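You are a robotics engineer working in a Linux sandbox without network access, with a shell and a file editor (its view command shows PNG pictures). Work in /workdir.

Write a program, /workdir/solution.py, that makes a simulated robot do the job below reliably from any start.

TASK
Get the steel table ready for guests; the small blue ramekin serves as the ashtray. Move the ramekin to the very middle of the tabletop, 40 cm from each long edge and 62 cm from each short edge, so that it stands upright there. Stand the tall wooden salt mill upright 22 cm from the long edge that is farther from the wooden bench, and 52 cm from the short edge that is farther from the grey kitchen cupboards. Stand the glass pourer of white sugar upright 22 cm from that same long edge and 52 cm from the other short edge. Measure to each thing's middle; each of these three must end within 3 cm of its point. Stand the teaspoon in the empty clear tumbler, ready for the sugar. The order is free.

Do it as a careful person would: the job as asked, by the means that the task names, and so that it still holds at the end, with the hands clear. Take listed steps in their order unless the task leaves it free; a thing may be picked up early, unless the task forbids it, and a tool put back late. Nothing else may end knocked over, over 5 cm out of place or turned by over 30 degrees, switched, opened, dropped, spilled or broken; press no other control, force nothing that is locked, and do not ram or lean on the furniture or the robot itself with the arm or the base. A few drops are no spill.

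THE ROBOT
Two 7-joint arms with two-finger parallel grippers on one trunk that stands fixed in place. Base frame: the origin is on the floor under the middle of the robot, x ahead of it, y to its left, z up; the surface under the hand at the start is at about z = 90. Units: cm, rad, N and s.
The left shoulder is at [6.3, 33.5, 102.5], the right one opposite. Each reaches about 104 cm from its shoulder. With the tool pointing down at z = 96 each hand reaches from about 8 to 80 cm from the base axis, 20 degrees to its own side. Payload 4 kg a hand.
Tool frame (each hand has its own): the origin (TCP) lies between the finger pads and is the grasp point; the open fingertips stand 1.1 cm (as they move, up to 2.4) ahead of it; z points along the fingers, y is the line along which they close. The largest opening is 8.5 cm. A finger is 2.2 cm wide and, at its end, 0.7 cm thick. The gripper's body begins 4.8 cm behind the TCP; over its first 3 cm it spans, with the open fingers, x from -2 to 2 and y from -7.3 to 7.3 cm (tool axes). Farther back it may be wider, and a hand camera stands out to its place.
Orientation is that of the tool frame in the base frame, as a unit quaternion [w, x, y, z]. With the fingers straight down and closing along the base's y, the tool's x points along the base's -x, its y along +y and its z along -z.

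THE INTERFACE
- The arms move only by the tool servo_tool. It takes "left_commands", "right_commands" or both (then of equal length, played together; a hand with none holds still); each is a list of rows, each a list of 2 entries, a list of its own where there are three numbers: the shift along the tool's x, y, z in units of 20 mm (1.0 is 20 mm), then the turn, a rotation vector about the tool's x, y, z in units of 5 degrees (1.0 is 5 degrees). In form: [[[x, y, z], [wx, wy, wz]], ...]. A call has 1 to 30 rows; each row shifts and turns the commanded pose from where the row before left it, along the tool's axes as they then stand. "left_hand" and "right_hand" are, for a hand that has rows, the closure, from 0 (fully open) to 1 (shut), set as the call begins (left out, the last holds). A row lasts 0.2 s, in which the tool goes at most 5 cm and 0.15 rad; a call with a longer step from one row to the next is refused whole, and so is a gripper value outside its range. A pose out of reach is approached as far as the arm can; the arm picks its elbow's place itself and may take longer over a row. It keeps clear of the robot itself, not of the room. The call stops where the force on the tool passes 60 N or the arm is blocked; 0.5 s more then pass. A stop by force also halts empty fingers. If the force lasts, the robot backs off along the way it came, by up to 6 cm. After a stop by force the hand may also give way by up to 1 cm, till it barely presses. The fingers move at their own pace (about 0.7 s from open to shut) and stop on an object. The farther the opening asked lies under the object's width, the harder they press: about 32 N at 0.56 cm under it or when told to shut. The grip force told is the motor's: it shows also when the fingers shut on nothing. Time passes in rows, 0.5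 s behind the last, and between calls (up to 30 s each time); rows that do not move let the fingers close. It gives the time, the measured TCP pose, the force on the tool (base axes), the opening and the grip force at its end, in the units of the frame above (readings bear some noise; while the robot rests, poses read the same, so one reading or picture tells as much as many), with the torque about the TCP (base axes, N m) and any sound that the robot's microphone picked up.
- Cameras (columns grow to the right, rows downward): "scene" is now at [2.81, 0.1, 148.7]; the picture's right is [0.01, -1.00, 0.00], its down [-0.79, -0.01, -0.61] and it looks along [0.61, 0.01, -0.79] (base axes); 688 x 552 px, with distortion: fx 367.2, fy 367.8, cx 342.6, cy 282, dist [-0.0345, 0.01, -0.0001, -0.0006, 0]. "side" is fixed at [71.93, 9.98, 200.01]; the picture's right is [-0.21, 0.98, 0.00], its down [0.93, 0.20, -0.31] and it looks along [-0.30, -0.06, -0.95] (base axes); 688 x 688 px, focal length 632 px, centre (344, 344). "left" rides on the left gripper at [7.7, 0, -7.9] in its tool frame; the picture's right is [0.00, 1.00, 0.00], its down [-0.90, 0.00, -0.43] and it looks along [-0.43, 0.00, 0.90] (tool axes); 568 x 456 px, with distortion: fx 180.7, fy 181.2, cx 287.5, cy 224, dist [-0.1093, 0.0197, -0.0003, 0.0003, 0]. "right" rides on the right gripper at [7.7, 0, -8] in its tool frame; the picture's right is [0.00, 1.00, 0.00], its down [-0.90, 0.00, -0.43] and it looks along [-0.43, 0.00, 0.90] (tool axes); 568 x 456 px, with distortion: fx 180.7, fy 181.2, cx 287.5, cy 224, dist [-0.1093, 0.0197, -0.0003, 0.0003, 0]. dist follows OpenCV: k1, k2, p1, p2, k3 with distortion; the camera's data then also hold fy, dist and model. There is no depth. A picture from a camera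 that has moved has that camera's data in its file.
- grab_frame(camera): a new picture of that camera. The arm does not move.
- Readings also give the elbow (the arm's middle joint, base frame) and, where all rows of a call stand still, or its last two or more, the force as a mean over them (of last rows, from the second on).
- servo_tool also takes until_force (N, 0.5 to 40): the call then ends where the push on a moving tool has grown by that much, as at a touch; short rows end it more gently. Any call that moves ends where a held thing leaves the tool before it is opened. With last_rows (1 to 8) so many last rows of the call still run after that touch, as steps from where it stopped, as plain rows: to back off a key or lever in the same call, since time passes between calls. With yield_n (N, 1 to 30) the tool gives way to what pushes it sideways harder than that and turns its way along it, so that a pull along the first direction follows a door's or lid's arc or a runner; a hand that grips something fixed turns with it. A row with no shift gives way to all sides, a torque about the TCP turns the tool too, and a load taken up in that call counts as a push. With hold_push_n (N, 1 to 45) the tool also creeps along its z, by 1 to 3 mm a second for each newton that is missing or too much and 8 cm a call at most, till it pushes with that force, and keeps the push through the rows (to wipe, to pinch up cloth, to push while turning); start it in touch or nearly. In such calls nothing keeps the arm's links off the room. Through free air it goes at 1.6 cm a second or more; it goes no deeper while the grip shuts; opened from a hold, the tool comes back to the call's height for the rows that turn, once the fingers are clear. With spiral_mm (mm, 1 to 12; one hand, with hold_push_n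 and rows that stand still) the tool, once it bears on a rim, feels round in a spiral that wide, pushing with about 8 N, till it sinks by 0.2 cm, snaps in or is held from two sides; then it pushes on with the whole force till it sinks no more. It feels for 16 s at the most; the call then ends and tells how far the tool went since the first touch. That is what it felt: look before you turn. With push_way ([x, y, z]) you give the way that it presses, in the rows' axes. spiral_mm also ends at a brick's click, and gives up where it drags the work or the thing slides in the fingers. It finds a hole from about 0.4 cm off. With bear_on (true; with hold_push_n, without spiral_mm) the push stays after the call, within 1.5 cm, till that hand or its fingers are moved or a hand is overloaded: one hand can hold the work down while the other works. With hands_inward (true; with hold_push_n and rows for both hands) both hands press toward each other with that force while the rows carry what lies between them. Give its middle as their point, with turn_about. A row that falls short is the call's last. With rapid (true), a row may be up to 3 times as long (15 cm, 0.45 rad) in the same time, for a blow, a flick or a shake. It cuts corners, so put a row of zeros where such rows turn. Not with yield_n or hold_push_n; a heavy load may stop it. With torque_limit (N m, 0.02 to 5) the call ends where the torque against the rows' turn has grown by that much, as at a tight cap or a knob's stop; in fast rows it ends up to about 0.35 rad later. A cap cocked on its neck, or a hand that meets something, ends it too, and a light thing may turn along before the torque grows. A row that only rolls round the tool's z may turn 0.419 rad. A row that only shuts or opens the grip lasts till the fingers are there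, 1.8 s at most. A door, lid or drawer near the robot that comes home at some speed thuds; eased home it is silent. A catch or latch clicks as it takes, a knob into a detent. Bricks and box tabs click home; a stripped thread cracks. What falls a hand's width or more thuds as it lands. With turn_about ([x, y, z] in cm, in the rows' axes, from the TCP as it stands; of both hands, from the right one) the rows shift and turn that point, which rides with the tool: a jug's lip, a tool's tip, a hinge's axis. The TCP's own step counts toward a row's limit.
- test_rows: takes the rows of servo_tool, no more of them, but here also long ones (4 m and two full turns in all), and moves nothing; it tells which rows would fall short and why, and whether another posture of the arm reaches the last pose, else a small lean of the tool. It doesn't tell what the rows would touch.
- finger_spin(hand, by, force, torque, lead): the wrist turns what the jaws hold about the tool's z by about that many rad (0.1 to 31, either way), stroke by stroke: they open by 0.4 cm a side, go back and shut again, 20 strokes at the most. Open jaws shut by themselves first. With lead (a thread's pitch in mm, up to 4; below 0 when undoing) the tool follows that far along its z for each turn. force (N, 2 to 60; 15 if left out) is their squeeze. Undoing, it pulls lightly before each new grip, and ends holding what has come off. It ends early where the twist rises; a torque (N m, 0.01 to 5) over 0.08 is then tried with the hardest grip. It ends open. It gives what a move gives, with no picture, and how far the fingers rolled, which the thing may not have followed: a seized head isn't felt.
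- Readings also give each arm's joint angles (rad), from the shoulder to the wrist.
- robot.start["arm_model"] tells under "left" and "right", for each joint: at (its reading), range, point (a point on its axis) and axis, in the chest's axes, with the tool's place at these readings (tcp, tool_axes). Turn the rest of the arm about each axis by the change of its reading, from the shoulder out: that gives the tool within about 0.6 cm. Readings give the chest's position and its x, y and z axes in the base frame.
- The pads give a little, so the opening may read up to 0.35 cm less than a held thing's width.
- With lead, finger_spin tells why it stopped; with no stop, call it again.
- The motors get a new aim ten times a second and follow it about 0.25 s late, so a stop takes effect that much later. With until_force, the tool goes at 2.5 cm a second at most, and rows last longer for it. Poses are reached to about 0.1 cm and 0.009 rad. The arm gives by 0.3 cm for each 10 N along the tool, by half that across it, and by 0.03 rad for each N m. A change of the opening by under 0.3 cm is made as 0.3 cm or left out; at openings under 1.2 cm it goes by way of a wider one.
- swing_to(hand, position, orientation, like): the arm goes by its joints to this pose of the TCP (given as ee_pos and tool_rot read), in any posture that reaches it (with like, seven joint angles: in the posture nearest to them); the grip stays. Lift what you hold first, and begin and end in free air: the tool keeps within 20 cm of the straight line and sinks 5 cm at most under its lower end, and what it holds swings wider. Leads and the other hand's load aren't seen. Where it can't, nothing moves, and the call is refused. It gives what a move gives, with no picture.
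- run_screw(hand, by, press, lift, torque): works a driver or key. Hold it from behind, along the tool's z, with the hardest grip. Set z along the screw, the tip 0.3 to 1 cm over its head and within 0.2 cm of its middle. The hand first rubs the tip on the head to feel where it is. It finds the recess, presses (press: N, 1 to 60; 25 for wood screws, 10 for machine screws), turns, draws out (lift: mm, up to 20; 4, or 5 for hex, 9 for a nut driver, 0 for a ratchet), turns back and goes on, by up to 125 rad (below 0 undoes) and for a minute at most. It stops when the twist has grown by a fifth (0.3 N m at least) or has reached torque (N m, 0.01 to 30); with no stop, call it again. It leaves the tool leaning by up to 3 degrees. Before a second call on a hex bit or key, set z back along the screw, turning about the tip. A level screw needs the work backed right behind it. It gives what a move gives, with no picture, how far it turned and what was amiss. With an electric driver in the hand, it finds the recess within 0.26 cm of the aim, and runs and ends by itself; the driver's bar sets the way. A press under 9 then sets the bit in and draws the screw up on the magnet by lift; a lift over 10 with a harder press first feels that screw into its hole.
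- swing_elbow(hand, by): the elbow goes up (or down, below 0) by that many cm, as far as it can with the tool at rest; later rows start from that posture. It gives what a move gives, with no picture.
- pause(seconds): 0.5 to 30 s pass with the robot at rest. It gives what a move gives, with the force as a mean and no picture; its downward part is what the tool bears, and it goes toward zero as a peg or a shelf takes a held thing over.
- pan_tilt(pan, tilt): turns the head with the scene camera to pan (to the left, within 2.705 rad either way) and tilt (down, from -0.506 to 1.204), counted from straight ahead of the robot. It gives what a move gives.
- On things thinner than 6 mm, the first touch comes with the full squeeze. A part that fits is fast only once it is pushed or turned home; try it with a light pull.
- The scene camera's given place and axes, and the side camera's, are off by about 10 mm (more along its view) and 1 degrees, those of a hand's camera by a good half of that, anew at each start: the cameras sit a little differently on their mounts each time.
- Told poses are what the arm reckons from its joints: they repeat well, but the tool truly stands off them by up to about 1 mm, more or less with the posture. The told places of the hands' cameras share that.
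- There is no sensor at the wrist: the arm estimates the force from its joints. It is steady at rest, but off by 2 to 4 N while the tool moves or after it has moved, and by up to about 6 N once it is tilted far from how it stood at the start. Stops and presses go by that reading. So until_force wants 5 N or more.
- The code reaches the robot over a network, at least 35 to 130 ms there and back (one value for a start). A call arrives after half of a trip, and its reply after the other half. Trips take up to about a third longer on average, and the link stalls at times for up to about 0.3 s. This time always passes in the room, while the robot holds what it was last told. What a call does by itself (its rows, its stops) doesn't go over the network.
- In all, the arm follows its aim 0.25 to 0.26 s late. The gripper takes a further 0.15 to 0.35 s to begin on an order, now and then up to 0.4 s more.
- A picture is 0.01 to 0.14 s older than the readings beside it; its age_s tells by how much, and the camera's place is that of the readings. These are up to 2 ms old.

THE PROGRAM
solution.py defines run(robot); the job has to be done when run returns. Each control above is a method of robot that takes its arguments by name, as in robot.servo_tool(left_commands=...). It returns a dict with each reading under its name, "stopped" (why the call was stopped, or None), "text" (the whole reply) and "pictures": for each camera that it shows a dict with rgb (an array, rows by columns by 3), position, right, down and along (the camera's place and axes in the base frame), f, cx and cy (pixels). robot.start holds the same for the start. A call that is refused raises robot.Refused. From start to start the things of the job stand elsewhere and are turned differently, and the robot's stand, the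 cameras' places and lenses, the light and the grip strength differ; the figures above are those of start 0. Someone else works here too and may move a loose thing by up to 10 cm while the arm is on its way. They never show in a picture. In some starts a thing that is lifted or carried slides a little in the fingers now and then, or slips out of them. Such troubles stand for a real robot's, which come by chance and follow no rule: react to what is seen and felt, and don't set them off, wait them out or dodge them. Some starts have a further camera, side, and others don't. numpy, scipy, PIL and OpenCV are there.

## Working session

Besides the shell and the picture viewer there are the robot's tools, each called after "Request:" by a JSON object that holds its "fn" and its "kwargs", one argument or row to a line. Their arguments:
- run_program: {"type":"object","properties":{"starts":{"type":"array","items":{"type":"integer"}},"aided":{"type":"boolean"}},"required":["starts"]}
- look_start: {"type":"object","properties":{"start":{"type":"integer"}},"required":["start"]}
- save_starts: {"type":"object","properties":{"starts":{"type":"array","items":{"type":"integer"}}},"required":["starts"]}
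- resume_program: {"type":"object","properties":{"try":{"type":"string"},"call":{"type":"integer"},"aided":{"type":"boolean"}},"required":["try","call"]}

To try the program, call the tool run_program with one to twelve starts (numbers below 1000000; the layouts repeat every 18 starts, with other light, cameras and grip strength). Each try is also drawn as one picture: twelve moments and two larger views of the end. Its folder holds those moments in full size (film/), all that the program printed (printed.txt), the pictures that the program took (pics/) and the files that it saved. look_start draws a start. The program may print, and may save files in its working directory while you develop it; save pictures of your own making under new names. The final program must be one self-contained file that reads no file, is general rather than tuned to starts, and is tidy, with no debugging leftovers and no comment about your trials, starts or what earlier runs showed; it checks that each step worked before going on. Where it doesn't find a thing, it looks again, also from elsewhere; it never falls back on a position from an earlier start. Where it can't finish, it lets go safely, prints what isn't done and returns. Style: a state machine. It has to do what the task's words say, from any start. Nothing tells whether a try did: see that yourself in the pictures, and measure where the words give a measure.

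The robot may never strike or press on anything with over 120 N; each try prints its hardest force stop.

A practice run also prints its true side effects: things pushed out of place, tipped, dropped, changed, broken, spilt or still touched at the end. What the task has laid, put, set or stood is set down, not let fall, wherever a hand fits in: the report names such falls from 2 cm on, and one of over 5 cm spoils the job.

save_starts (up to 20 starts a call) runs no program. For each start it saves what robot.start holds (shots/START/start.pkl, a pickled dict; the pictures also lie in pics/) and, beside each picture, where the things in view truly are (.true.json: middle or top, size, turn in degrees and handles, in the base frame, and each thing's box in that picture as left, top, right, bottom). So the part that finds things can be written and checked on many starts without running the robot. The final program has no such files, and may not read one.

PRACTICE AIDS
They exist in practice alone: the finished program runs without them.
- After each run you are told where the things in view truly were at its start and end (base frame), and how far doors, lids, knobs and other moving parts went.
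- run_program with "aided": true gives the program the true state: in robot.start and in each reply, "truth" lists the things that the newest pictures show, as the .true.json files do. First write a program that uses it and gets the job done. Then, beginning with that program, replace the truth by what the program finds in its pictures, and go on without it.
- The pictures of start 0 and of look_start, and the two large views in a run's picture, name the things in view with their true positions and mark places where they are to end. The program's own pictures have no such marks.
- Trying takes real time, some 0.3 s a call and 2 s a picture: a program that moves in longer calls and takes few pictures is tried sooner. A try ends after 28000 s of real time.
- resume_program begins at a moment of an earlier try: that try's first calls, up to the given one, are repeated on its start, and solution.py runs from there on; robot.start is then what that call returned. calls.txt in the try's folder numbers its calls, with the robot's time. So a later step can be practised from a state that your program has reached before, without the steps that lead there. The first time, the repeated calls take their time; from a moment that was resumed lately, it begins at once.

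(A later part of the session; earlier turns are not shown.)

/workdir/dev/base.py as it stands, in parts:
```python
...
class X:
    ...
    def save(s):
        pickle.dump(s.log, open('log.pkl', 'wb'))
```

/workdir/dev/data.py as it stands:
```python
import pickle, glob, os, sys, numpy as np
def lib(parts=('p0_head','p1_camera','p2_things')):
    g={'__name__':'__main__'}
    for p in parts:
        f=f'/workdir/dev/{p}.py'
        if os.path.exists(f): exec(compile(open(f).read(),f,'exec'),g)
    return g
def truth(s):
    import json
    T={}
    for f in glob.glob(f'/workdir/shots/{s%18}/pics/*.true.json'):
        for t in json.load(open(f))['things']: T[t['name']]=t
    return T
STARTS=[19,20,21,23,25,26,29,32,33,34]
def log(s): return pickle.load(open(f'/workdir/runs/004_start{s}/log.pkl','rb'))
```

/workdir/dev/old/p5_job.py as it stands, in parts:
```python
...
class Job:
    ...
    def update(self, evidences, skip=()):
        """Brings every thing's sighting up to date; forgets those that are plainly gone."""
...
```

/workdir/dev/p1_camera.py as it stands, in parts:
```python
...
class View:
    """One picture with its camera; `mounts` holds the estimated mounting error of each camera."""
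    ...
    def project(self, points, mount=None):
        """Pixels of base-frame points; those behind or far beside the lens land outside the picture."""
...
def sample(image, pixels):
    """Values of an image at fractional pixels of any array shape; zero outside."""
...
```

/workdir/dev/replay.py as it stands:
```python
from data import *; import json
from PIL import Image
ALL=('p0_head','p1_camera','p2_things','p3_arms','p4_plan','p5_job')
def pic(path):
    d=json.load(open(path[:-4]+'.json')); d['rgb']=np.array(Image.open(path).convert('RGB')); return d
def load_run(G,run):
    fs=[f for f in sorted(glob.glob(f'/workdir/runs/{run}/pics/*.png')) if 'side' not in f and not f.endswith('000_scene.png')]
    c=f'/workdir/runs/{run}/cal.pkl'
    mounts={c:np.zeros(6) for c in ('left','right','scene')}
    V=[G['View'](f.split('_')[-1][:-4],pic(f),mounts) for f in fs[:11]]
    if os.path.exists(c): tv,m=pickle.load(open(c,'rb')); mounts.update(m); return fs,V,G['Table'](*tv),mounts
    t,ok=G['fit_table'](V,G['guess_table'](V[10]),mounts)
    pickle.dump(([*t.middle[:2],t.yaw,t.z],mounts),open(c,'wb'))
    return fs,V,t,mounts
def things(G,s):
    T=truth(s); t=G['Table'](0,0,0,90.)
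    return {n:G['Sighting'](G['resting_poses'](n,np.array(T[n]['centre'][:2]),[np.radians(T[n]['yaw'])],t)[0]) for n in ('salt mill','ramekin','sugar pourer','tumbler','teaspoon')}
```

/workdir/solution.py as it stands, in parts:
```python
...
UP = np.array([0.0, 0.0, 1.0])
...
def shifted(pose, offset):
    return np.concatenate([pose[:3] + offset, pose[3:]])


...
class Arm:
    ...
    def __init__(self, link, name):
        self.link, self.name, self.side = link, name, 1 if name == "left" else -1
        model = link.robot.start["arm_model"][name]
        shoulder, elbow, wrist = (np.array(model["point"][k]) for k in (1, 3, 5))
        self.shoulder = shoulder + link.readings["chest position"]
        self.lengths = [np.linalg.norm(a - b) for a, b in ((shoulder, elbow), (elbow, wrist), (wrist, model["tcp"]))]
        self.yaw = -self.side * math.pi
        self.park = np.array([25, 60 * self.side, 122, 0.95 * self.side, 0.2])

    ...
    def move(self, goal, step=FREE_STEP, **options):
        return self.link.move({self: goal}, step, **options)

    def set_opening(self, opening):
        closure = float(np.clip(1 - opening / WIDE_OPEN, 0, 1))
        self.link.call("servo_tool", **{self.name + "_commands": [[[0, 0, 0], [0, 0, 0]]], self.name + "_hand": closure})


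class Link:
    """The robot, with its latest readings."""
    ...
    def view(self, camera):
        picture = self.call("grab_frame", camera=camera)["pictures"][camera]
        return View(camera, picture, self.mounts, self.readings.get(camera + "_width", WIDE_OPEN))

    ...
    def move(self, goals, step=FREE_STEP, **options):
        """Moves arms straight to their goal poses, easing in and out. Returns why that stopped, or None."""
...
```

Request:
{"fn": "run_program", "kwargs": {
  "starts": [36,37,38,39,40,41,42,43,44,45,46,47]
}}

```text
start 36: the program ran to its end; ended at 392 s after 291 calls; force stops 0; side effects: none; picture: runs/007_start36/film.png
truly, at the start (base frame, cm): ramekin middle [52.1, 0.4, 92.3], turned -163.0 degrees; steel table top [70.0, 0.0, 90.0], turned -90.0 degrees; salt mill middle [54.5, -23.0, 99.0], turned -91.0 degrees; sugar pourer middle [38.0, 43.1, 96.7], turned -113.0 degrees; teaspoon middle [39.3, 6.2, 90.7], turned -51.0 degrees; tumbler middle [33.9, -33.3, 94.6], turned 171.0 degrees; basil sprig middle [61.2, 36.3, 99.7], turned -111.0 degrees; basil sprig middle [57.0, 42.6, 98.9], turned -85.0 degrees
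truly, at the end (base frame, cm): ramekin middle [70.2, 0.8, 92.3], turned -153.0 degrees; steel table top [70.0, 0.0, 90.0], turned -90.0 degrees; salt mill middle [52.4, 10.0, 99.0], turned -81.0 degrees; sugar pourer middle [52.4, -10.0, 96.7], turned -113.0 degrees; teaspoon middle [36.1, -35.3, 97.9], turned 134.0 degrees; tumbler middle [33.9, -33.3, 94.6], turned 171.0 degrees; basil sprig middle [60.3, 45.4, 99.9], turned -103.0 degrees; basil sprig middle [57.0, 42.6, 98.9], turned -85.0 degrees
truly, parts that move: kitchen scale tare button slides from 0 (shut) to 2 (open) mm: -0 at the start, -0 to -0 on the way, -0 at the end
Not done: teaspoon

start 37: the program crashed; ended at 197 s after 151 calls; force stops 0; side effects: none; picture: runs/007_start37/film.png
truly, at the start (base frame, cm): ramekin middle [47.9, 13.3, 92.3], turned 89.0 degrees; steel table top [65.0, 5.0, 90.0], turned -90.0 degrees; salt mill middle [46.3, -9.6, 99.0], turned -44.0 degrees; sugar pourer middle [45.5, 25.0, 96.7], turned 80.0 degrees; teaspoon middle [32.6, 9.7, 90.7], turned 161.0 degrees; tumbler middle [47.9, -30.3, 94.6], turned 23.0 degrees; basil sprig middle [56.2, 41.3, 99.7], turned -111.0 degrees; basil sprig middle [52.0, 47.6, 98.9], turned -85.0 degrees; dough ball middle [70.0, -13.0, 91.7]; flour bowl middle [68.5, 25.4, 94.0], turned -90.0 degrees
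truly, at the end (base frame, cm): ramekin middle [65.6, 5.4, 92.3], turned 110.0 degrees; steel table top [65.0, 5.0, 90.0], turned -90.0 degrees; salt mill middle [47.1, 15.5, 99.0], turned -42.0 degrees; sugar pourer middle [45.5, 25.0, 96.7], turned 80.0 degrees; teaspoon middle [52.3, -11.1, 90.7], turned 132.0 degrees; tumbler middle [47.9, -30.3, 94.6], turned 23.0 degrees; basil sprig middle [55.3, 50.4, 99.9], turned -103.0 degrees; basil sprig middle [52.0, 47.6, 98.9], turned -85.0 degrees; basil sprig middle [56.2, 41.3, 99.7], turned -111.0 degrees; basil sprig middle [62.3, 49.3, 99.5], turned -92.0 degrees
truly, parts that move: kitchen scale tare button slides from 0 (shut) to 2 (open) mm: -0 at the start, -0 to -0 on the way, -0 at the end
Traceback (most recent call last):
  File "solution.py", line 1407, in run
    Job(robot).run()
    ~~~~~~~~~~~~~~^^
  File "solution.py", line 1164, in run
    state = getattr(self, state.name.lower())()
  File "solution.py", line 1277, in choose
    targets = top.spare_targets(name, top.things[name].xy) if spare else top.targets(name)
              ~~~~~~~~~~~~~~~~~^^^^^^^^^^^^^^^^^^^^^^^^^^^
  File "solution.py", line 1084, in spare_targets
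    if self.is_done(other) or np.linalg.norm(self.goal(name) - near) > 1:
                                             ~~~~~~~~~^^^^^^
  File "solution.py", line 1053, in goal
    return self.table.to_base([*GOALS[name], 0])[:2]
                                ~~~~~^^^^^^
KeyError: 'teaspoon'

start 38: the program ran to its end; ended at 247 s after 196 calls; force stops 0; side effects: none; picture: runs/007_start38/film.png
truly, at the start (base frame, cm): ramekin middle [58.6, 5.8, 92.3], turned -49.0 degrees; steel table top [75.0, 0.0, 90.0], turned -90.0 degrees; salt mill middle [58.6, -14.0, 99.0], turned -2.0 degrees; sugar pourer middle [51.3, 36.8, 96.7], turned 175.0 degrees; teaspoon middle [39.8, 7.1, 90.7], turned 112.0 degrees; tumbler middle [51.5, -52.7, 94.6], turned -80.0 degrees; basil sprig middle [66.2, 36.3, 99.7], turned -111.0 degrees; basil sprig middle [62.0, 42.6, 98.9], turned -85.0 degrees
truly, at the end (base frame, cm): ramekin middle [75.4, 0.7, 92.3], turned -40.0 degrees; steel table top [75.0, 0.0, 90.0], turned -90.0 degrees; salt mill middle [57.2, 10.4, 99.0], turned -2.0 degrees; sugar pourer middle [57.3, -9.8, 96.7], turned 175.0 degrees; teaspoon middle [51.5, -54.0, 96.7], turned 89.0 degrees; tumbler middle [51.5, -52.7, 94.6], turned -80.0 degrees
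truly, parts that move: kitchen scale tare button slides from 0 (shut) to 2 (open) mm: -0 at the start, -0 to -0 on the way, -0 at the end
The table is ready.

start 39: the program ran to its end; ended at 212 s after 155 calls; force stops 0; side effects: none; picture: runs/007_start39/film.png
truly, at the start (base frame, cm): ramekin middle [58.4, 6.6, 92.3], turned -50.0 degrees; steel table top [75.0, -5.0, 90.0], turned -90.0 degrees; salt mill middle [59.2, -13.8, 99.0], turned -144.0 degrees; sugar pourer middle [40.1, 19.1, 96.7], turned 151.0 degrees; teaspoon middle [59.5, -5.5, 90.7], turned 169.0 degrees; tumbler middle [43.9, -56.1, 94.6], turned 66.0 degrees; basil sprig middle [66.2, 31.3, 99.7], turned -111.0 degrees; basil sprig middle [62.0, 37.6, 98.9], turned -85.0 degrees
truly, at the end (base frame, cm): ramekin middle [75.3, -4.3, 92.3], turned -75.0 degrees; steel table top [75.0, -5.0, 90.0], turned -90.0 degrees; salt mill middle [57.7, 4.9, 99.0], turned -144.0 degrees; sugar pourer middle [57.2, -14.7, 96.7], turned 152.0 degrees; teaspoon middle [53.3, 0.6, 90.7], turned 173.0 degrees; tumbler middle [43.9, -56.1, 94.6], turned 66.0 degrees
truly, parts that move: kitchen scale tare button slides from 0 (shut) to 2 (open) mm: -0 at the start, -0 to -0 on the way, -0 at the end
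Not done: teaspoon

start 40: the program ran to its end; ended at 393 s after 278 calls; force stops 0; side effects: none; picture: runs/007_start40/film.png
truly, at the start (base frame, cm): ramekin middle [48.8, 21.7, 92.3], turned -112.0 degrees; steel table top [70.0, 5.0, 90.0], turned -90.0 degrees; salt mill middle [57.7, -3.0, 99.0], turned -38.0 degrees; sugar pourer middle [38.5, 36.7, 96.7], turned -75.0 degrees; teaspoon middle [41.0, 1.2, 90.7], turned -66.0 degrees; tumbler middle [55.7, -40.4, 94.6], turned 117.0 degrees; basil sprig middle [61.2, 41.3, 99.7], turned -111.0 degrees; basil sprig middle [57.0, 47.6, 98.9], turned -85.0 degrees
truly, at the end (base frame, cm): ramekin middle [70.4, 4.7, 92.3], turned -151.0 degrees; steel table top [70.0, 5.0, 90.0], turned -90.0 degrees; salt mill middle [52.8, 15.1, 99.0], turned -38.0 degrees; sugar pourer middle [52.4, -4.7, 96.7], turned -94.0 degrees; teaspoon middle [56.4, -37.6, 97.8], turned -105.0 degrees; tumbler middle [55.7, -40.4, 94.6], turned 117.0 degrees; basil sprig middle [57.0, 47.6, 98.9], turned -85.0 degrees; basil sprig middle [60.3, 50.4, 99.9], turned -103.0 degrees
truly, parts that move: kitchen scale tare button slides from 0 (shut) to 2 (open) mm: -0 at the start, -0 to -0 on the way, -0 at the end
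Not done: teaspoon

start 41: the program ran to its end; ended at 282 s after 211 calls; force stops 0; side effects: none; picture: runs/007_start41/film.png
truly, at the start (base frame, cm): ramekin middle [44.7, 42.7, 92.3], turned 16.0 degrees; steel table top [75.0, 5.0, 90.0], turned -90.0 degrees; salt mill middle [42.6, -25.8, 99.0], turned -152.0 degrees; sugar pourer middle [59.3, 25.4, 96.7], turned 155.0 degrees; teaspoon middle [44.7, -11.7, 90.7], turned -51.0 degrees; tumbler middle [61.7, -15.5, 94.6], turned 93.0 degrees
truly, at the end (base frame, cm): ramekin middle [75.5, 5.3, 92.3], turned -6.0 degrees; steel table top [75.0, 5.0, 90.0], turned -90.0 degrees; salt mill middle [57.2, 15.1, 99.0], turned -82.0 degrees; sugar pourer middle [57.2, -5.0, 96.7], turned 147.0 degrees; teaspoon middle [61.6, -14.2, 96.7], turned -97.0 degrees; tumbler middle [61.7, -15.5, 94.6], turned 93.0 degrees; basil sprig middle [62.0, 47.6, 98.9], turned -85.0 degrees
truly, parts that move: kitchen scale tare button slides from 0 (shut) to 2 (open) mm: -0 at the start, -0 to -0 on the way, -0 at the end
The table is ready.

start 42: the program ran to its end; ended at 231 s after 182 calls; force stops 0; side effects: none; picture: runs/007_start42/film.png
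truly, at the start (base frame, cm): ramekin middle [35.8, 22.6, 92.3], turned 101.0 degrees; steel table top [70.0, 0.0, 90.0], turned -90.0 degrees; salt mill middle [36.0, -31.7, 99.0], turned 42.0 degrees; sugar pourer middle [49.6, 20.0, 96.7], turned -178.0 degrees; teaspoon middle [35.8, 7.6, 90.7], turned -51.0 degrees; tumbler middle [56.7, -41.6, 94.6], turned -14.0 degrees; basil sprig middle [61.2, 36.3, 99.7], turned -111.0 degrees; basil sprig middle [57.0, 42.6, 98.9], turned -85.0 degrees
truly, at the end (base frame, cm): ramekin middle [70.2, 0.7, 92.3], turned 74.0 degrees; steel table top [70.0, 0.0, 90.0], turned -90.0 degrees; salt mill middle [52.1, 10.8, 99.0], turned 42.0 degrees; sugar pourer middle [52.2, -9.9, 96.7], turned -148.0 degrees; teaspoon middle [57.2, -40.4, 96.7], turned -110.0 degrees; tumbler middle [56.7, -41.6, 94.6], turned -14.0 degrees; basil sprig middle [60.3, 45.4, 99.9], turned -103.0 degrees; basil sprig middle [57.0, 42.6, 98.9], turned -85.0 degrees
truly, parts that move: kitchen scale tare button slides from 0 (shut) to 2 (open) mm: -0 at the start, -0 to -0 on the way, -0 at the end
The table is ready.

start 43: the program ran to its end; ended at 376 s after 269 calls; force stops 0; side effects: none; picture: runs/007_start43/film.png
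truly, at the start (base frame, cm): ramekin middle [46.0, 7.8, 92.3], turned 9.0 degrees; steel table top [65.0, -5.0, 90.0], turned -90.0 degrees; salt mill middle [43.9, -22.5, 99.0], turned -48.0 degrees; sugar pourer middle [35.4, 30.0, 96.7], turned 107.0 degrees; teaspoon middle [41.2, -3.6, 90.7], turned 0.0 degrees; tumbler middle [29.8, -33.6, 94.6], turned 167.0 degrees; basil sprig middle [56.2, 31.3, 99.7], turned -111.0 degrees; basil sprig middle [52.0, 37.6, 98.9], turned -85.0 degrees; flour bowl middle [68.5, 15.4, 94.0], turned -90.0 degrees; serving spoon middle [68.1, 19.9, 95.5], turned -87.0 degrees; dough ball middle [70.0, -23.0, 91.7]; basil sprig middle [62.7, 34.4, 98.6], turned -92.0 degrees; basil sprig middle [55.3, 40.4, 99.9], turned -103.0 degrees; dough ball middle [69.3, -36.3, 91.8]; wide glass middle [57.5, 36.6, 95.0], turned -90.0 degrees
truly, at the end (base frame, cm): ramekin middle [65.4, -4.6, 92.3], turned 4.0 degrees; steel table top [65.0, -5.0, 90.0], turned -90.0 degrees; salt mill middle [47.7, 5.1, 99.0], turned -43.0 degrees; sugar pourer middle [47.1, -14.8, 96.7], turned 107.0 degrees; teaspoon middle [38.1, -10.4, 90.7], turned 7.0 degrees; tumbler middle [29.8, -33.6, 94.6], turned 167.0 degrees; basil sprig middle [55.3, 40.4, 99.9], turned -103.0 degrees; basil sprig middle [52.0, 37.6, 98.9], turned -85.0 degrees
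truly, parts that move: kitchen scale tare button slides from 0 (shut) to 2 (open) mm: -0 at the start, -0 to -0 on the way, -0 at the end
Not done: teaspoon

start 44: the program ran to its end; ended at 388 s after 298 calls; force stops 0; side effects: none; picture: runs/007_start44/film.png
truly, at the start (base frame, cm): ramekin middle [41.5, 24.6, 92.3], turned 129.0 degrees; steel table top [65.0, 5.0, 90.0], turned -90.0 degrees; salt mill middle [30.0, -20.7, 99.0], turned 74.0 degrees; sugar pourer middle [32.9, 37.9, 96.7], turned 141.0 degrees; teaspoon middle [48.5, 6.4, 90.7], turned -1.0 degrees; tumbler middle [34.0, -31.2, 94.6], turned -168.0 degrees; basil sprig middle [56.2, 41.3, 99.7], turned -111.0 degrees; basil sprig middle [52.0, 47.6, 98.9], turned -85.0 degrees; dough ball middle [70.0, -13.0, 91.7]; flour bowl middle [68.5, 25.4, 94.0], turned -90.0 degrees; serving spoon middle [68.1, 29.9, 95.5], turned -87.0 degrees; basil sprig middle [62.7, 44.4, 98.6], turned -92.0 degrees; basil sprig middle [55.3, 50.4, 99.9], turned -103.0 degrees
truly, at the end (base frame, cm): ramekin middle [65.7, 5.5, 92.3], turned 179.0 degrees; steel table top [65.0, 5.0, 90.0], turned -90.0 degrees; salt mill middle [47.3, 14.9, 99.0], turned 74.0 degrees; sugar pourer middle [47.2, -4.8, 96.7], turned 139.0 degrees; teaspoon middle [37.4, -7.4, 90.7], turned -46.0 degrees; tumbler middle [34.0, -31.2, 94.6], turned -168.0 degrees; basil sprig middle [55.3, 50.4, 99.9], turned -103.0 degrees; basil sprig middle [52.0, 47.6, 98.9], turned -85.0 degrees; basil sprig middle [56.2, 41.3, 99.7], turned -111.0 degrees; basil sprig middle [62.3, 49.3, 99.5], turned -92.0 degrees
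truly, parts that move: kitchen scale tare button slides from 0 (shut) to 2 (open) mm: -0 at the start, -0 to -0 on the way, -0 at the end
Not done: teaspoon

start 45: the program ran to its end; ended at 237 s after 176 calls; force stops 0; side effects: none; picture: runs/007_start45/film.png
truly, at the start (base frame, cm): ramekin middle [39.6, 18.1, 92.3], turned -26.0 degrees; steel table top [70.0, -5.0, 90.0], turned -90.0 degrees; salt mill middle [53.5, -14.7, 99.0], turned -67.0 degrees; sugar pourer middle [41.7, 32.1, 96.7], turned -177.0 degrees; teaspoon middle [35.2, -1.3, 90.7], turned 38.0 degrees; tumbler middle [40.7, -44.4, 94.6], turned -75.0 degrees; basil sprig middle [61.2, 31.3, 99.7], turned -111.0 degrees; basil sprig middle [57.0, 37.6, 98.9], turned -85.0 degrees; basil sprig middle [60.3, 40.4, 99.9], turned -103.0 degrees; basil sprig middle [67.7, 34.4, 98.6], turned -92.0 degrees; wide glass middle [62.5, 36.6, 95.0], turned -90.0 degrees; serving spoon middle [73.1, 19.9, 95.5], turned -87.0 degrees
truly, at the end (base frame, cm): ramekin middle [70.3, -4.3, 92.3], turned -80.0 degrees; steel table top [70.0, -5.0, 90.0], turned -90.0 degrees; salt mill middle [52.1, 5.5, 99.0], turned -67.0 degrees; sugar pourer middle [52.1, -14.7, 96.7], turned -177.0 degrees; teaspoon middle [40.9, -45.7, 96.7], turned 103.0 degrees; tumbler middle [40.7, -44.4, 94.6], turned -75.0 degrees; basil sprig middle [60.3, 40.4, 99.9], turned -103.0 degrees
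truly, parts that move: kitchen scale tare button slides from 0 (shut) to 2 (open) mm: -0 at the start, -0 to -0 on the way, -0 at the end
The table is ready.

start 46: the program ran to its end; ended at 229 s after 178 calls; force stops 0; side effects: none; picture: runs/007_start46/film.png
truly, at the start (base frame, cm): ramekin middle [50.7, 17.9, 92.3], turned -146.0 degrees; steel table top [70.0, 0.0, 90.0], turned -90.0 degrees; salt mill middle [33.1, -8.6, 99.0], turned -158.0 degrees; sugar pourer middle [46.3, 39.1, 96.7], turned 161.0 degrees; teaspoon middle [47.7, 0.4, 90.7], turned 159.0 degrees; tumbler middle [52.1, -45.9, 94.6], turned 19.0 degrees; basil sprig middle [61.2, 36.3, 99.7], turned -111.0 degrees; basil sprig middle [57.0, 42.6, 98.9], turned -85.0 degrees; basil sprig middle [60.3, 45.4, 99.9], turned -103.0 degrees; basil sprig middle [67.7, 39.4, 98.6], turned -92.0 degrees
truly, at the end (base frame, cm): ramekin middle [70.5, 0.5, 92.3], turned -139.0 degrees; steel table top [70.0, 0.0, 90.0], turned -90.0 degrees; salt mill middle [52.3, 10.0, 99.0], turned -158.0 degrees; sugar pourer middle [52.2, -9.8, 96.7], turned 161.0 degrees; teaspoon middle [52.8, -47.0, 96.7], turned 132.0 degrees; tumbler middle [52.1, -45.9, 94.6], turned 19.0 degrees; basil sprig middle [60.3, 45.4, 99.9], turned -103.0 degrees; basil sprig middle [57.0, 42.6, 98.9], turned -85.0 degrees
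truly, parts that move: kitchen scale tare button slides from 0 (shut) to 2 (open) mm: -0 at the start, -0 to -0 on the way, -0 at the end
The table is ready.

start 47: the program ran to its end; ended at 272 s after 194 calls; force stops 0; side effects: none; picture: runs/007_start47/film.png
truly, at the start (base frame, cm): ramekin middle [37.9, 11.3, 92.3], turned 113.0 degrees; steel table top [65.0, -5.0, 90.0], turned -90.0 degrees; salt mill middle [37.9, -17.2, 99.0], turned 10.0 degrees; sugar pourer middle [32.6, 26.8, 96.7], turned -89.0 degrees; teaspoon middle [27.2, -3.7, 90.7], turned 94.0 degrees; tumbler middle [35.4, -44.4, 94.6], turned -109.0 degrees; basil sprig middle [56.2, 31.3, 99.7], turned -111.0 degrees; basil sprig middle [52.0, 37.6, 98.9], turned -85.0 degrees; basil sprig middle [62.7, 34.4, 98.6], turned -92.0 degrees; basil sprig middle [55.3, 40.4, 99.9], turned -103.0 degrees; serving spoon middle [68.1, 19.9, 95.5], turned -87.0 degrees; flour bowl middle [68.5, 15.4, 94.0], turned -90.0 degrees; wide glass middle [57.5, 36.6, 95.0], turned -90.0 degrees; basil sprig middle [62.3, 39.4, 99.5], turned -91.0 degrees
truly, at the end (base frame, cm): ramekin middle [65.0, -4.3, 92.3], turned 117.0 degrees; steel table top [65.0, -5.0, 90.0], turned -90.0 degrees; salt mill middle [47.0, 5.2, 99.0], turned 10.0 degrees; sugar pourer middle [47.1, -14.6, 96.7], turned -89.0 degrees; teaspoon middle [35.8, -45.6, 96.8], turned 107.0 degrees; tumbler middle [35.4, -44.4, 94.6], turned -109.0 degrees; basil sprig middle [55.3, 40.4, 99.9], turned -103.0 degrees; basil sprig middle [52.0, 37.6, 98.9], turned -85.0 degrees
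truly, parts that move: kitchen scale tare button slides from 0 (shut) to 2 (open) mm: -0 at the start, -0 to -0 on the way, -0 at the end
The table is ready.
```

```bash
cd /workdir; for s in 37 39 43 44; do echo "== $s"; awk '/PLAN tea/{p=1} /PLAN (sal|sug|ram)/{p=0} p' runs/007_start$s/log.txt | grep -E "PLAN|down|shut|leg|set|hold|home|LET_GO|REROUTE" | cut -c1-190 | head -14; done
```

```text
== 37
  18.2 #16 PLAN teaspoon left lean 12 side -1 cost 9.3 grasp [37.22  8.29 92.58 -0.35 -0.21] release [ 48.15 -30.2  102.79  -0.26   1.06] legs 5 top 21.8 
  55.1 #27 down [36.6   8.53 92.58 -0.25 -0.21] | at [36.63  8.52 92.46 -0.25 -0.2 ] F [-0.9, 0.0, 1.4] w 4.0
  56.5 #29 shut | at [36.69  8.53 92.63 -0.25 -0.2 ] F [-0.8, 1.6, 4.0] w 0.89
  56.5 #30 hold 0.0 0.0 0 0.0 0.0 
  58.0 #31 leg None | at [36.62  8.54 94.45 -0.25 -0.2 ] F [-0.6, 0.7, 0.0] w 0.89
  58.0 #33 hold 0.0 0.0 0 0.0 0.0 
  60.0 #34 leg None | at [ 37.22   8.22 100.81  -0.35  -0.21] F [-1.2, -0.4, -0.7] w 0.89
  60.0 #36 hold 0.0 0.0 0 0.0 0.0 
  62.2 #37 leg stopped in row 8 (left hand): the held thing left the tool; the commanded pose is now the measured one | at [ 37.22  -2.36 104.15  -0.33   0.1 ] F [0.9, 0.7, 0.3] w 0.0
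  62.2 #39 State.LET_GO 
 161.6 #115 PLAN teaspoon right lean 12 side -1 cost 8.4 grasp [45.33 -1.73 92.58 -0.41 -0.21] release [ 48.89 -30.71 102.52  -0.52   0.94] legs 4 top 21.4 
 179.1 #126 down [44.09 -1.5  92.58 -0.4  -0.21] | at [44.1  -1.44 92.43 -0.4  -0.21] F [-0.2, 0.4, -0.8] w 4.0
 180.5 #128 shut | at [44.13 -1.44 92.63 -0.4  -0.21] F [-0.9, 0.7, 1.8] w 0.85
 180.5 #129 hold 0.0 0.0 0 0.0 0.0 
== 39
 126.6 #89 PLAN teaspoon right lean 0 side -1 cost 15.5 grasp [64.59 -6.39 92.47 -0.2  -0.  ] release [ 44.97 -54.9  102.34   0.79   1.15] legs 5 top 21.3 
 148.8 #101 down [63.44 -6.01 92.47 -0.19 -0.  ] | at [63.48 -6.02 92.32 -0.19 -0.  ] F [0.9, -1.5, 3.4] w 4.04
 150.3 #103 shut | at [63.49 -6.01 92.45 -0.19  0.  ] F [-1.0, -1.1, 3.7] w 0.0
 150.3 #103 State.LET_GO 
== 43
  81.9 #51 PLAN teaspoon right lean 12 side 1 cost 9.9 grasp [37.18 -3.59 92.42  0.    0.21] release [ 29.9  -34.93 102.36   1.83  -0.94] legs 5 top 21.4 
  99.8 #62 down [36.78 -3.44 92.42 -0.02  0.21] | at [36.76 -3.45 92.45 -0.03  0.21] F [1.0, 0.5, -0.3] w 4.01
 102.1 #64 shut | at [36.73 -3.4  92.81 -0.03  0.21] F [1.0, 0.4, 0.8] w 0.0
 102.1 #64 State.LET_GO 
 114.3 #71 PLAN teaspoon right lean 12 side 1 cost 9.9 grasp [37.18 -5.87 92.42 -0.01  0.21] release [ 30.05 -34.98 102.36   1.83  -0.94] legs 5 top 21.4 
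 132.0 #82 down [36.88 -5.55 92.42 -0.03  0.21] | at [36.83 -5.58 92.43 -0.03  0.21] F [0.2, 0.7, 0.0] w 4.05
 133.5 #84 shut | at [36.86 -5.49 92.78 -0.03  0.21] F [0.6, 1.0, 6.8] w 0.0
 133.5 #84 State.LET_GO 
 146.1 #91 PLAN teaspoon right lean 12 side 1 cost 9.8 grasp [37.25 -6.5  92.42  0.1   0.21] release [ 30.35 -35.08 102.36   1.83  -0.94] legs 5 top 21.4 
 166.0 #102 down [36.92 -6.79 92.42  0.13  0.21] | at [36.91 -6.83 92.43  0.13  0.21] F [1.0, 1.1, -0.9] w 4.05
 167.5 #104 shut | at [36.9  -6.83 92.79  0.13  0.21] F [-0.9, 0.8, 6.8] w 0.0
 167.5 #104 State.LET_GO 
 179.7 #111 PLAN teaspoon right lean 12 side 1 cost 9.7 grasp [37.62 -7.95 92.42  0.2   0.21] release [ 30.3  -35.08 102.36   1.83  -0.94] legs 6 top 21.4 
 197.2 #122 down [37.13 -8.27 92.42  0.21  0.21] | at [37.14 -8.19 92.42  0.21  0.21] F [-0.4, 0.6, 0.3] w 4.05
== 44
  18.3 #16 PLAN teaspoon right lean 12 side 1 cost 10.3 grasp [44.82  6.36 92.55  0.01  0.21] release [ 34.54 -30.9  102.77  -1.83  -1.06] legs 5 top 21.8 
  53.3 #27 down [44.18  6.77 92.55 -0.03  0.21] | at [44.18  6.78 92.39 -0.03  0.21] F [0.3, -0.6, 2.7] w 4.05
  55.0 #29 shut | at [44.24  6.86 92.56 -0.03  0.21] F [-1.3, -1.1, 2.8] w 0.88
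  55.0 #30 hold 0.0 1.0 0 0.49 0.43 
  56.0 #31 leg stopped in row 3 (right hand): the held thing left the tool; the commanded pose is now the measured one | at [44.14  6.8  93.69 -0.03  0.21] F [0.0, 1.2, -1.8] w 0.0
  56.0 #33 State.LET_GO 
  68.3 #40 PLAN teaspoon right lean 12 side 1 cost 10.3 grasp [44.9   6.3  92.55  0.02  0.21] release [ 34.49 -30.95 102.77  -1.83  -1.06] legs 5 top 21.8 
  89.2 #51 down [44.25  6.49 92.55  0.02  0.21] | at [44.24  6.51 92.4   0.02  0.21] F [-0.5, -0.5, 4.1] w 4.05
  90.6 #53 shut | at [44.22  6.64 92.77  0.02  0.21] F [-0.5, 0.6, 6.8] w 0.0
  90.6 #53 State.LET_GO 
 103.1 #60 PLAN teaspoon right lean 12 side 1 cost 10.2 grasp [45.21  5.33 92.55 -0.07  0.21] release [ 34.49 -30.95 102.77  -1.83  -1.06] legs 5 top 21.8 
 121.7 #71 down [44.57  5.5  92.55 -0.08  0.21] | at [44.52  5.5  92.4  -0.08  0.2 ] F [-0.1, 0.1, 1.5] w 3.96
 123.5 #73 shut | at [44.52  5.6  92.75 -0.08  0.2 ] F [0.2, 0.1, 1.1] w 0.0
 123.5 #73 State.LET_GO 
```

```bash
cd /workdir && cat > dev/at.py <<'E'
# at.py RUN:count,count,... ... : hand pictures at debug counts (#n), cropped -> /tmp/a.png
import sys,glob,re
from PIL import Image
rows=[]
for a in sys.argv[1:]:
    run,cs=a.split(':'); calls=[l.split() for l in open(f'/workdir/runs/{run}/calls.txt')]
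    real=[int(c[0]) for c in calls if 'test_rows' not in c]
    fs=sorted(glob.glob(f'/workdir/runs/{run}/pics/*.png')); fs=[f for f in fs if not f.split('/')[-1].startswith('000')]
    grabs=[i+1 for i,c in enumerate([c for c in calls if 'test_rows' not in c]) if 'grab_frame' in c]
    row=[]
    for c in cs.split(','):
        full=c.endswith('f'); c=int(c.rstrip('f')); k=min(range(len(grabs)),key=lambda i:abs(grabs[i]-c)); im=Image.open(fs[k]).convert('RGB')
        row.append(im.resize((250,200)) if full or 'scene' in fs[k] else im.crop((207,100,367,300)))
    rows.append(row)
W=Image.new('RGB',(max(sum(i.width for i in r) for r in rows),200*len(rows)))
for k,r in enumerate(rows):
    x=0
    for i in r: W.paste(i,(x,200*k)); x+=i.width
W.save('/tmp/a.png')
E
python3 dev/at.py 007_start39:102,107 007_start43:63,68,83,88,103,108 007_start44:28,30,32,37,52,57; for s in 36 38 40 41 42 45 46 47; do echo "== $s"; awk '/PLAN tea/{p=1} /PLAN (sal|sug|ram)/{p=0} p' runs/007_start$s/log.txt | grep -E "PLAN|down|shut|stopped|set|home" | cut -c1-150 | sed 's/cost.*//; s/\[[^]]*\] | at//' | head -6; done
```

```text
== 36
  18.8 #16 PLAN teaspoon right lean 12 side 1 
  52.7 #27 down  [36.92  9.99 92.42 -0.91  0.21] F [0.9, 2.6, 1.3] w 4.04
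  54.4 #29 shut | at [36.89  9.99 92.58 -0.91  0.21] F [1.3, 2.7, 2.7] w 0.89
  63.0 #40 leg stopped in row 7 (right hand): the held thing left the tool; the commanded pose is now the measured one | at [ 36.41   0.62 109.77  -1.
 122.8 #83 PLAN teaspoon left lean 12 side -1 
 141.6 #94 down  [35.19 -3.09 92.46  1.66 -0.21] F [0.1, 0.6, 0.9] w 4.0
== 38
 114.0 #74 PLAN teaspoon right lean 12 side -1 
 132.0 #85 down  [41.43  3.53 92.41 -1.19 -0.22] F [-2.3, -1.4, 1.1] w 4.06
 133.4 #87 shut | at [41.47  3.56 92.62 -1.19 -0.21] F [-1.6, -1.0, 2.0] w 0.9
 156.1 #111 set [ 51.52 -52.86 102.8   -1.57   1.06] None | at [ 51.6  -52.78 102.69  -1.57   1.06] F [-0.1, 1.2, 1.3] w 0.9
 161.4 #115 home (51.8 -53.5 97/-67 s0.29) 
== 40
  18.6 #16 PLAN teaspoon right lean 12 side -1 
  58.1 #28 down  [39.53  4.65 92.43  1.98 -0.21] F [1.3, -1.5, 1.5] w 4.0
  59.5 #30 shut | at [39.5   4.7  92.56  1.98 -0.21] F [-1.0, -1.1, 2.4] w 0.0
  75.5 #38 PLAN teaspoon right lean 12 side -1 
 100.2 #50 down  [34.29  1.6  92.42  2.1  -0.21] F [0.2, -1.0, 0.8] w 4.0
 102.0 #52 shut | at [34.2   1.62 92.59  2.1  -0.21] F [0.8, -0.9, 4.3] w 0.84
== 41
  19.4 #16 PLAN teaspoon right lean 12 side -1 
  59.5 #28 down  [42.27 -8.8  92.44  2.21 -0.21] F [0.1, -0.6, 0.7] w 4.03
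  61.2 #30 shut | at [42.34 -8.78 92.61  2.21 -0.21] F [-1.2, -0.2, 4.7] w 0.83
  81.5 #48 set [ 61.25 -14.3  102.54   1.57   0.94] None | at [ 61.24 -14.21 102.47   1.57   0.94] F [-3.7, 2.4, -2.4] w 0.83
  86.8 #52 home (61.6 -15.2 255/-64 s0.42) 
== 42
  84.7 #56 PLAN teaspoon right lean 12 side 1 
 104.1 #68 down  [33.45 11.28 92.49 -0.93  0.2 ] F [-1.2, -1.4, 0.5] w 4.04
 105.7 #70 shut | at [33.42 11.31 92.67 -0.92  0.21] F [-3.2, -0.6, 3.8] w 0.89
 128.8 #94 set [ 57.14 -40.6  102.48  -1.83  -0.94] None | at [ 57.15 -40.45 102.47  -1.83  -0.94] F [0.5, 3.5, -0.2] w 0.89
 133.8 #98 home (57.3 -41.1 247/-64 s0.51) 
== 45
  88.6 #57 PLAN teaspoon right lean 12 side 1 
 108.2 #69 down  [31.74 -3.58 92.4   0.65  0.21] F [0.3, -0.6, -0.1] w 4.03
 109.7 #71 shut | at [31.81 -3.52 92.6   0.64  0.21] F [0.0, 0.4, 3.2] w 0.89
 130.5 #92 set [ 40.93 -44.75 102.77   1.83  -1.06] None | at [ 40.87 -44.75 102.65   1.83  -1.06] F [1.5, -2.4, -0.4] w 0.89
 136.1 #96 home (40.9 -45.8 105/-50 s0.47) 
== 46
  18.1 #16 PLAN teaspoon right lean 12 side 1 
  59.2 #29 down  [51.53 -0.71 92.43  2.79  0.21] F [-0.9, 2.3, 0.6] w 4.05
  60.9 #31 shut | at [51.59 -0.78 92.59  2.79  0.21] F [-1.5, 0.3, 4.8] w 0.88
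  81.0 #52 set [ 52.83 -46.71 102.47   2.36  -0.94] None | at [ 52.87 -46.7  102.42   2.36  -0.94] F [0.9, 3.7, 0.2] w 0.88
  86.4 #56 home (52.0 -46.1 135/-67 s0.51) 
== 47
 120.6 #74 PLAN teaspoon right lean 12 side 1 
 144.9 #86 down  [27.37 -7.88 92.42  1.63  0.22] F [-0.9, -1.0, 2.6] w 4.03
 146.3 #88 shut | at [27.39 -7.86 92.59  1.63  0.22] F [-1.5, -0.7, 5.5] w 0.89
 167.7 #109 set [ 35.44 -45.57 102.45   1.83  -0.94] None | at [ 35.52 -45.61 102.46   1.83  -0.94] F [-0.2, 2.4, -1.6] w 0.89
 173.2 #113 home (35.4 -44.2 112/-67 s0.43) 
```

View /tmp/a.png

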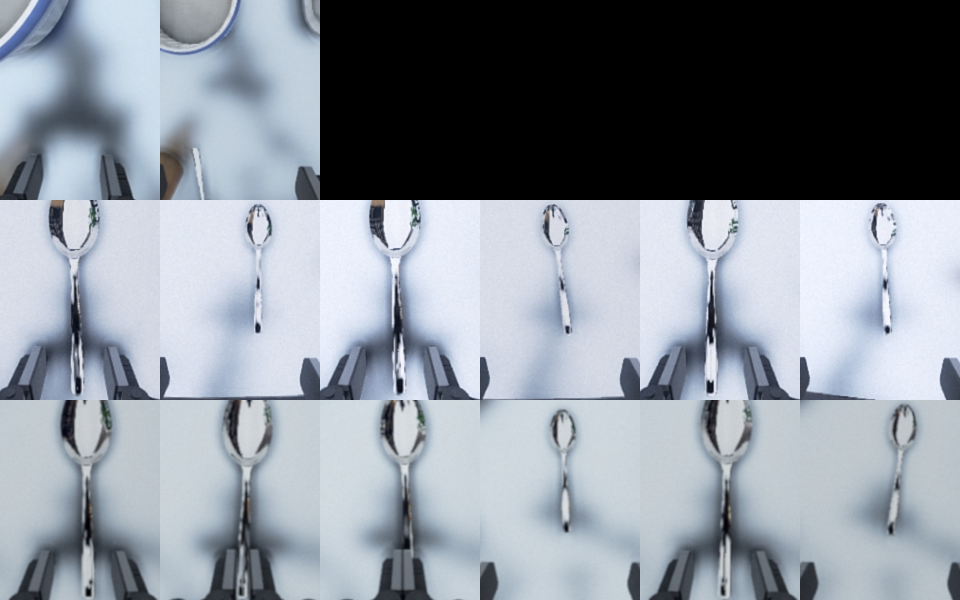

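```bash
cd /workdir && grep -v test_rows runs/007_start45/calls.txt | sed -n 71,74p; cat >> solution.py <<'E'

def run(robot):
    link = Link(robot); L, R = link.arms
    L.yaw = 0.95; R.yaw = 0.6
    R.move(shifted(R.pose, 24 * UP), 1.8)
    R.move(np.array([42, -2, 122, 0, 0.21]), 1.8)
    print(L.move(np.array([40, 40, 124, -1.0, 0.9])))
    print(L.move(np.array([44, 20, 116, -1.5708, 1.5708])))
    print(L.move(np.array([44, 4, 112.5, -1.5708, 1.5708]), 1.5))
    link.view("left")
    print(L.pose, R.pose, R.opening)
    R.set_opening(0)
    L.move(np.array([42, 1, 112.3, -1.5708, 1.5708]), 1.5)
    link.view("left")
    print(L.pose, R.pose, R.opening)
E
sed -i 's/model = link.robot.start\["arm_model"\]\[name\]/model = link.robot.start["arm_model"][name]/' solution.py
```

```text
73 109.7 s servo_tool
74 109.8 s grab_frame
75 111.2 s servo_tool
76 111.3 s grab_frame
```

```bash
cd /workdir && python3 - <<'E'
import pickle
m=pickle.load(open('shots/9/start.pkl','rb'))['arm_model']
import numpy as np
def plain(x):
    if isinstance(x,dict): return {k:plain(v) for k,v in x.items()}
    return np.array(x).tolist()
s=open('solution.py').read()
s=s.replace('    link = Link(robot); L, R = link.arms\n','    print("arm_model" in robot.start)\n    robot.start.setdefault("arm_model", %r)\n    link = Link(robot); L, R = link.arms\n'%plain(m))
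open('solution.py','w').write(s)
E
```

```text
(no output)
```

Request:
{"fn": "resume_program", "kwargs": {
  "try": "007_start45",
  "call": 75
}}

```text
start 45: the program ran to its end; ended at 133 s after 9 calls; force stops 0; side effects: teaspoon is still touched; picture: runs/008_start45/film.png
truly, at the start (base frame, cm): ramekin middle [39.6, 18.1, 92.3], turned -26.0 degrees; steel table top [70.0, -5.0, 90.0], turned -90.0 degrees; salt mill middle [53.5, -14.7, 99.0], turned -67.0 degrees; sugar pourer middle [41.7, 32.1, 96.7], turned -177.0 degrees; teaspoon middle [35.2, -1.3, 90.7], turned 38.0 degrees; tumbler middle [40.7, -44.4, 94.6], turned -75.0 degrees; basil sprig middle [61.2, 31.3, 99.7], turned -111.0 degrees; basil sprig middle [57.0, 37.6, 98.9], turned -85.0 degrees; basil sprig middle [60.3, 40.4, 99.9], turned -103.0 degrees; basil sprig middle [67.7, 34.4, 98.6], turned -92.0 degrees; wide glass middle [62.5, 36.6, 95.0], turned -90.0 degrees; serving spoon middle [73.1, 19.9, 95.5], turned -87.0 degrees
truly, at the end (base frame, cm): ramekin middle [70.3, -4.3, 92.3], turned -80.0 degrees; steel table top [70.0, -5.0, 90.0], turned -90.0 degrees; salt mill middle [53.5, -14.7, 99.0], turned -67.0 degrees; sugar pourer middle [41.7, 32.1, 96.7], turned -177.0 degrees; teaspoon middle [46.0, -2.0, 120.0], turned 0.0 degrees; tumbler middle [40.7, -44.4, 94.6], turned -75.0 degrees; basil sprig middle [61.2, 31.3, 99.7], turned -111.0 degrees; flour bowl middle [73.5, 15.4, 94.0], turned -90.0 degrees; basil sprig middle [57.0, 37.6, 98.9], turned -85.0 degrees; serving spoon middle [73.1, 19.9, 95.5], turned -87.0 degrees; basil sprig middle [67.7, 34.4, 98.6], turned -92.0 degrees
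truly, parts that move: kitchen scale tare button slides from 0 (shut) to 2 (open) mm: -0 at the start, -0 to -0 on the way, -0 at the end
True
None
None
None
[ 43.97         3.92       112.49        -1.57079633   1.57079633] [ 4.19400000e+01 -1.96000000e+00  1.21930000e+02  4.80801554e-03
  2.08312775e-01] 0.89
[ 41.95         0.97       112.38        -1.57079633   1.57079633] [ 4.19500000e+01 -1.95000000e+00  1.21930000e+02  4.80801554e-03
  2.08312775e-01] 0.89
```

```bash
cd /workdir/dev && ls ../runs/008_start45/pics | grep png | tail -3; cat > /tmp/r.py <<'E'
import sys; sys.path.insert(0,'/workdir/dev')
from replay import *
G=lib(ALL); globals().update(G)
fs,V,t,mounts=load_run(G,'007_start45')
rows=[]
for f in sorted(glob.glob('/workdir/runs/008_start45/pics/*left.png'))[-2:]:
    v=View('left',pic(f),mounts)
    x,z=np.meshgrid(np.arange(37,55,.02),np.arange(123.5,118,-.02))
    im=sample(v.rgb,v.project(np.dstack([x,0*x-2,z]))).astype(np.uint8).copy()
    for k in range(18): cv2.line(im,(k*50,0),(k*50,12),(255,0,0))
    for k in range(6): cv2.line(im,(0,25+k*50),(12,25+k*50),(255,0,0))
    cv2.circle(im,(int(4.95*50),int(1.57*50)),4,(0,255,0))
    rows.append(im)
Image.fromarray(np.vstack(rows)).save('/tmp/a.png')
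E
python3 /tmp/r.py
```

```text
101_left.png
104_left.png
```

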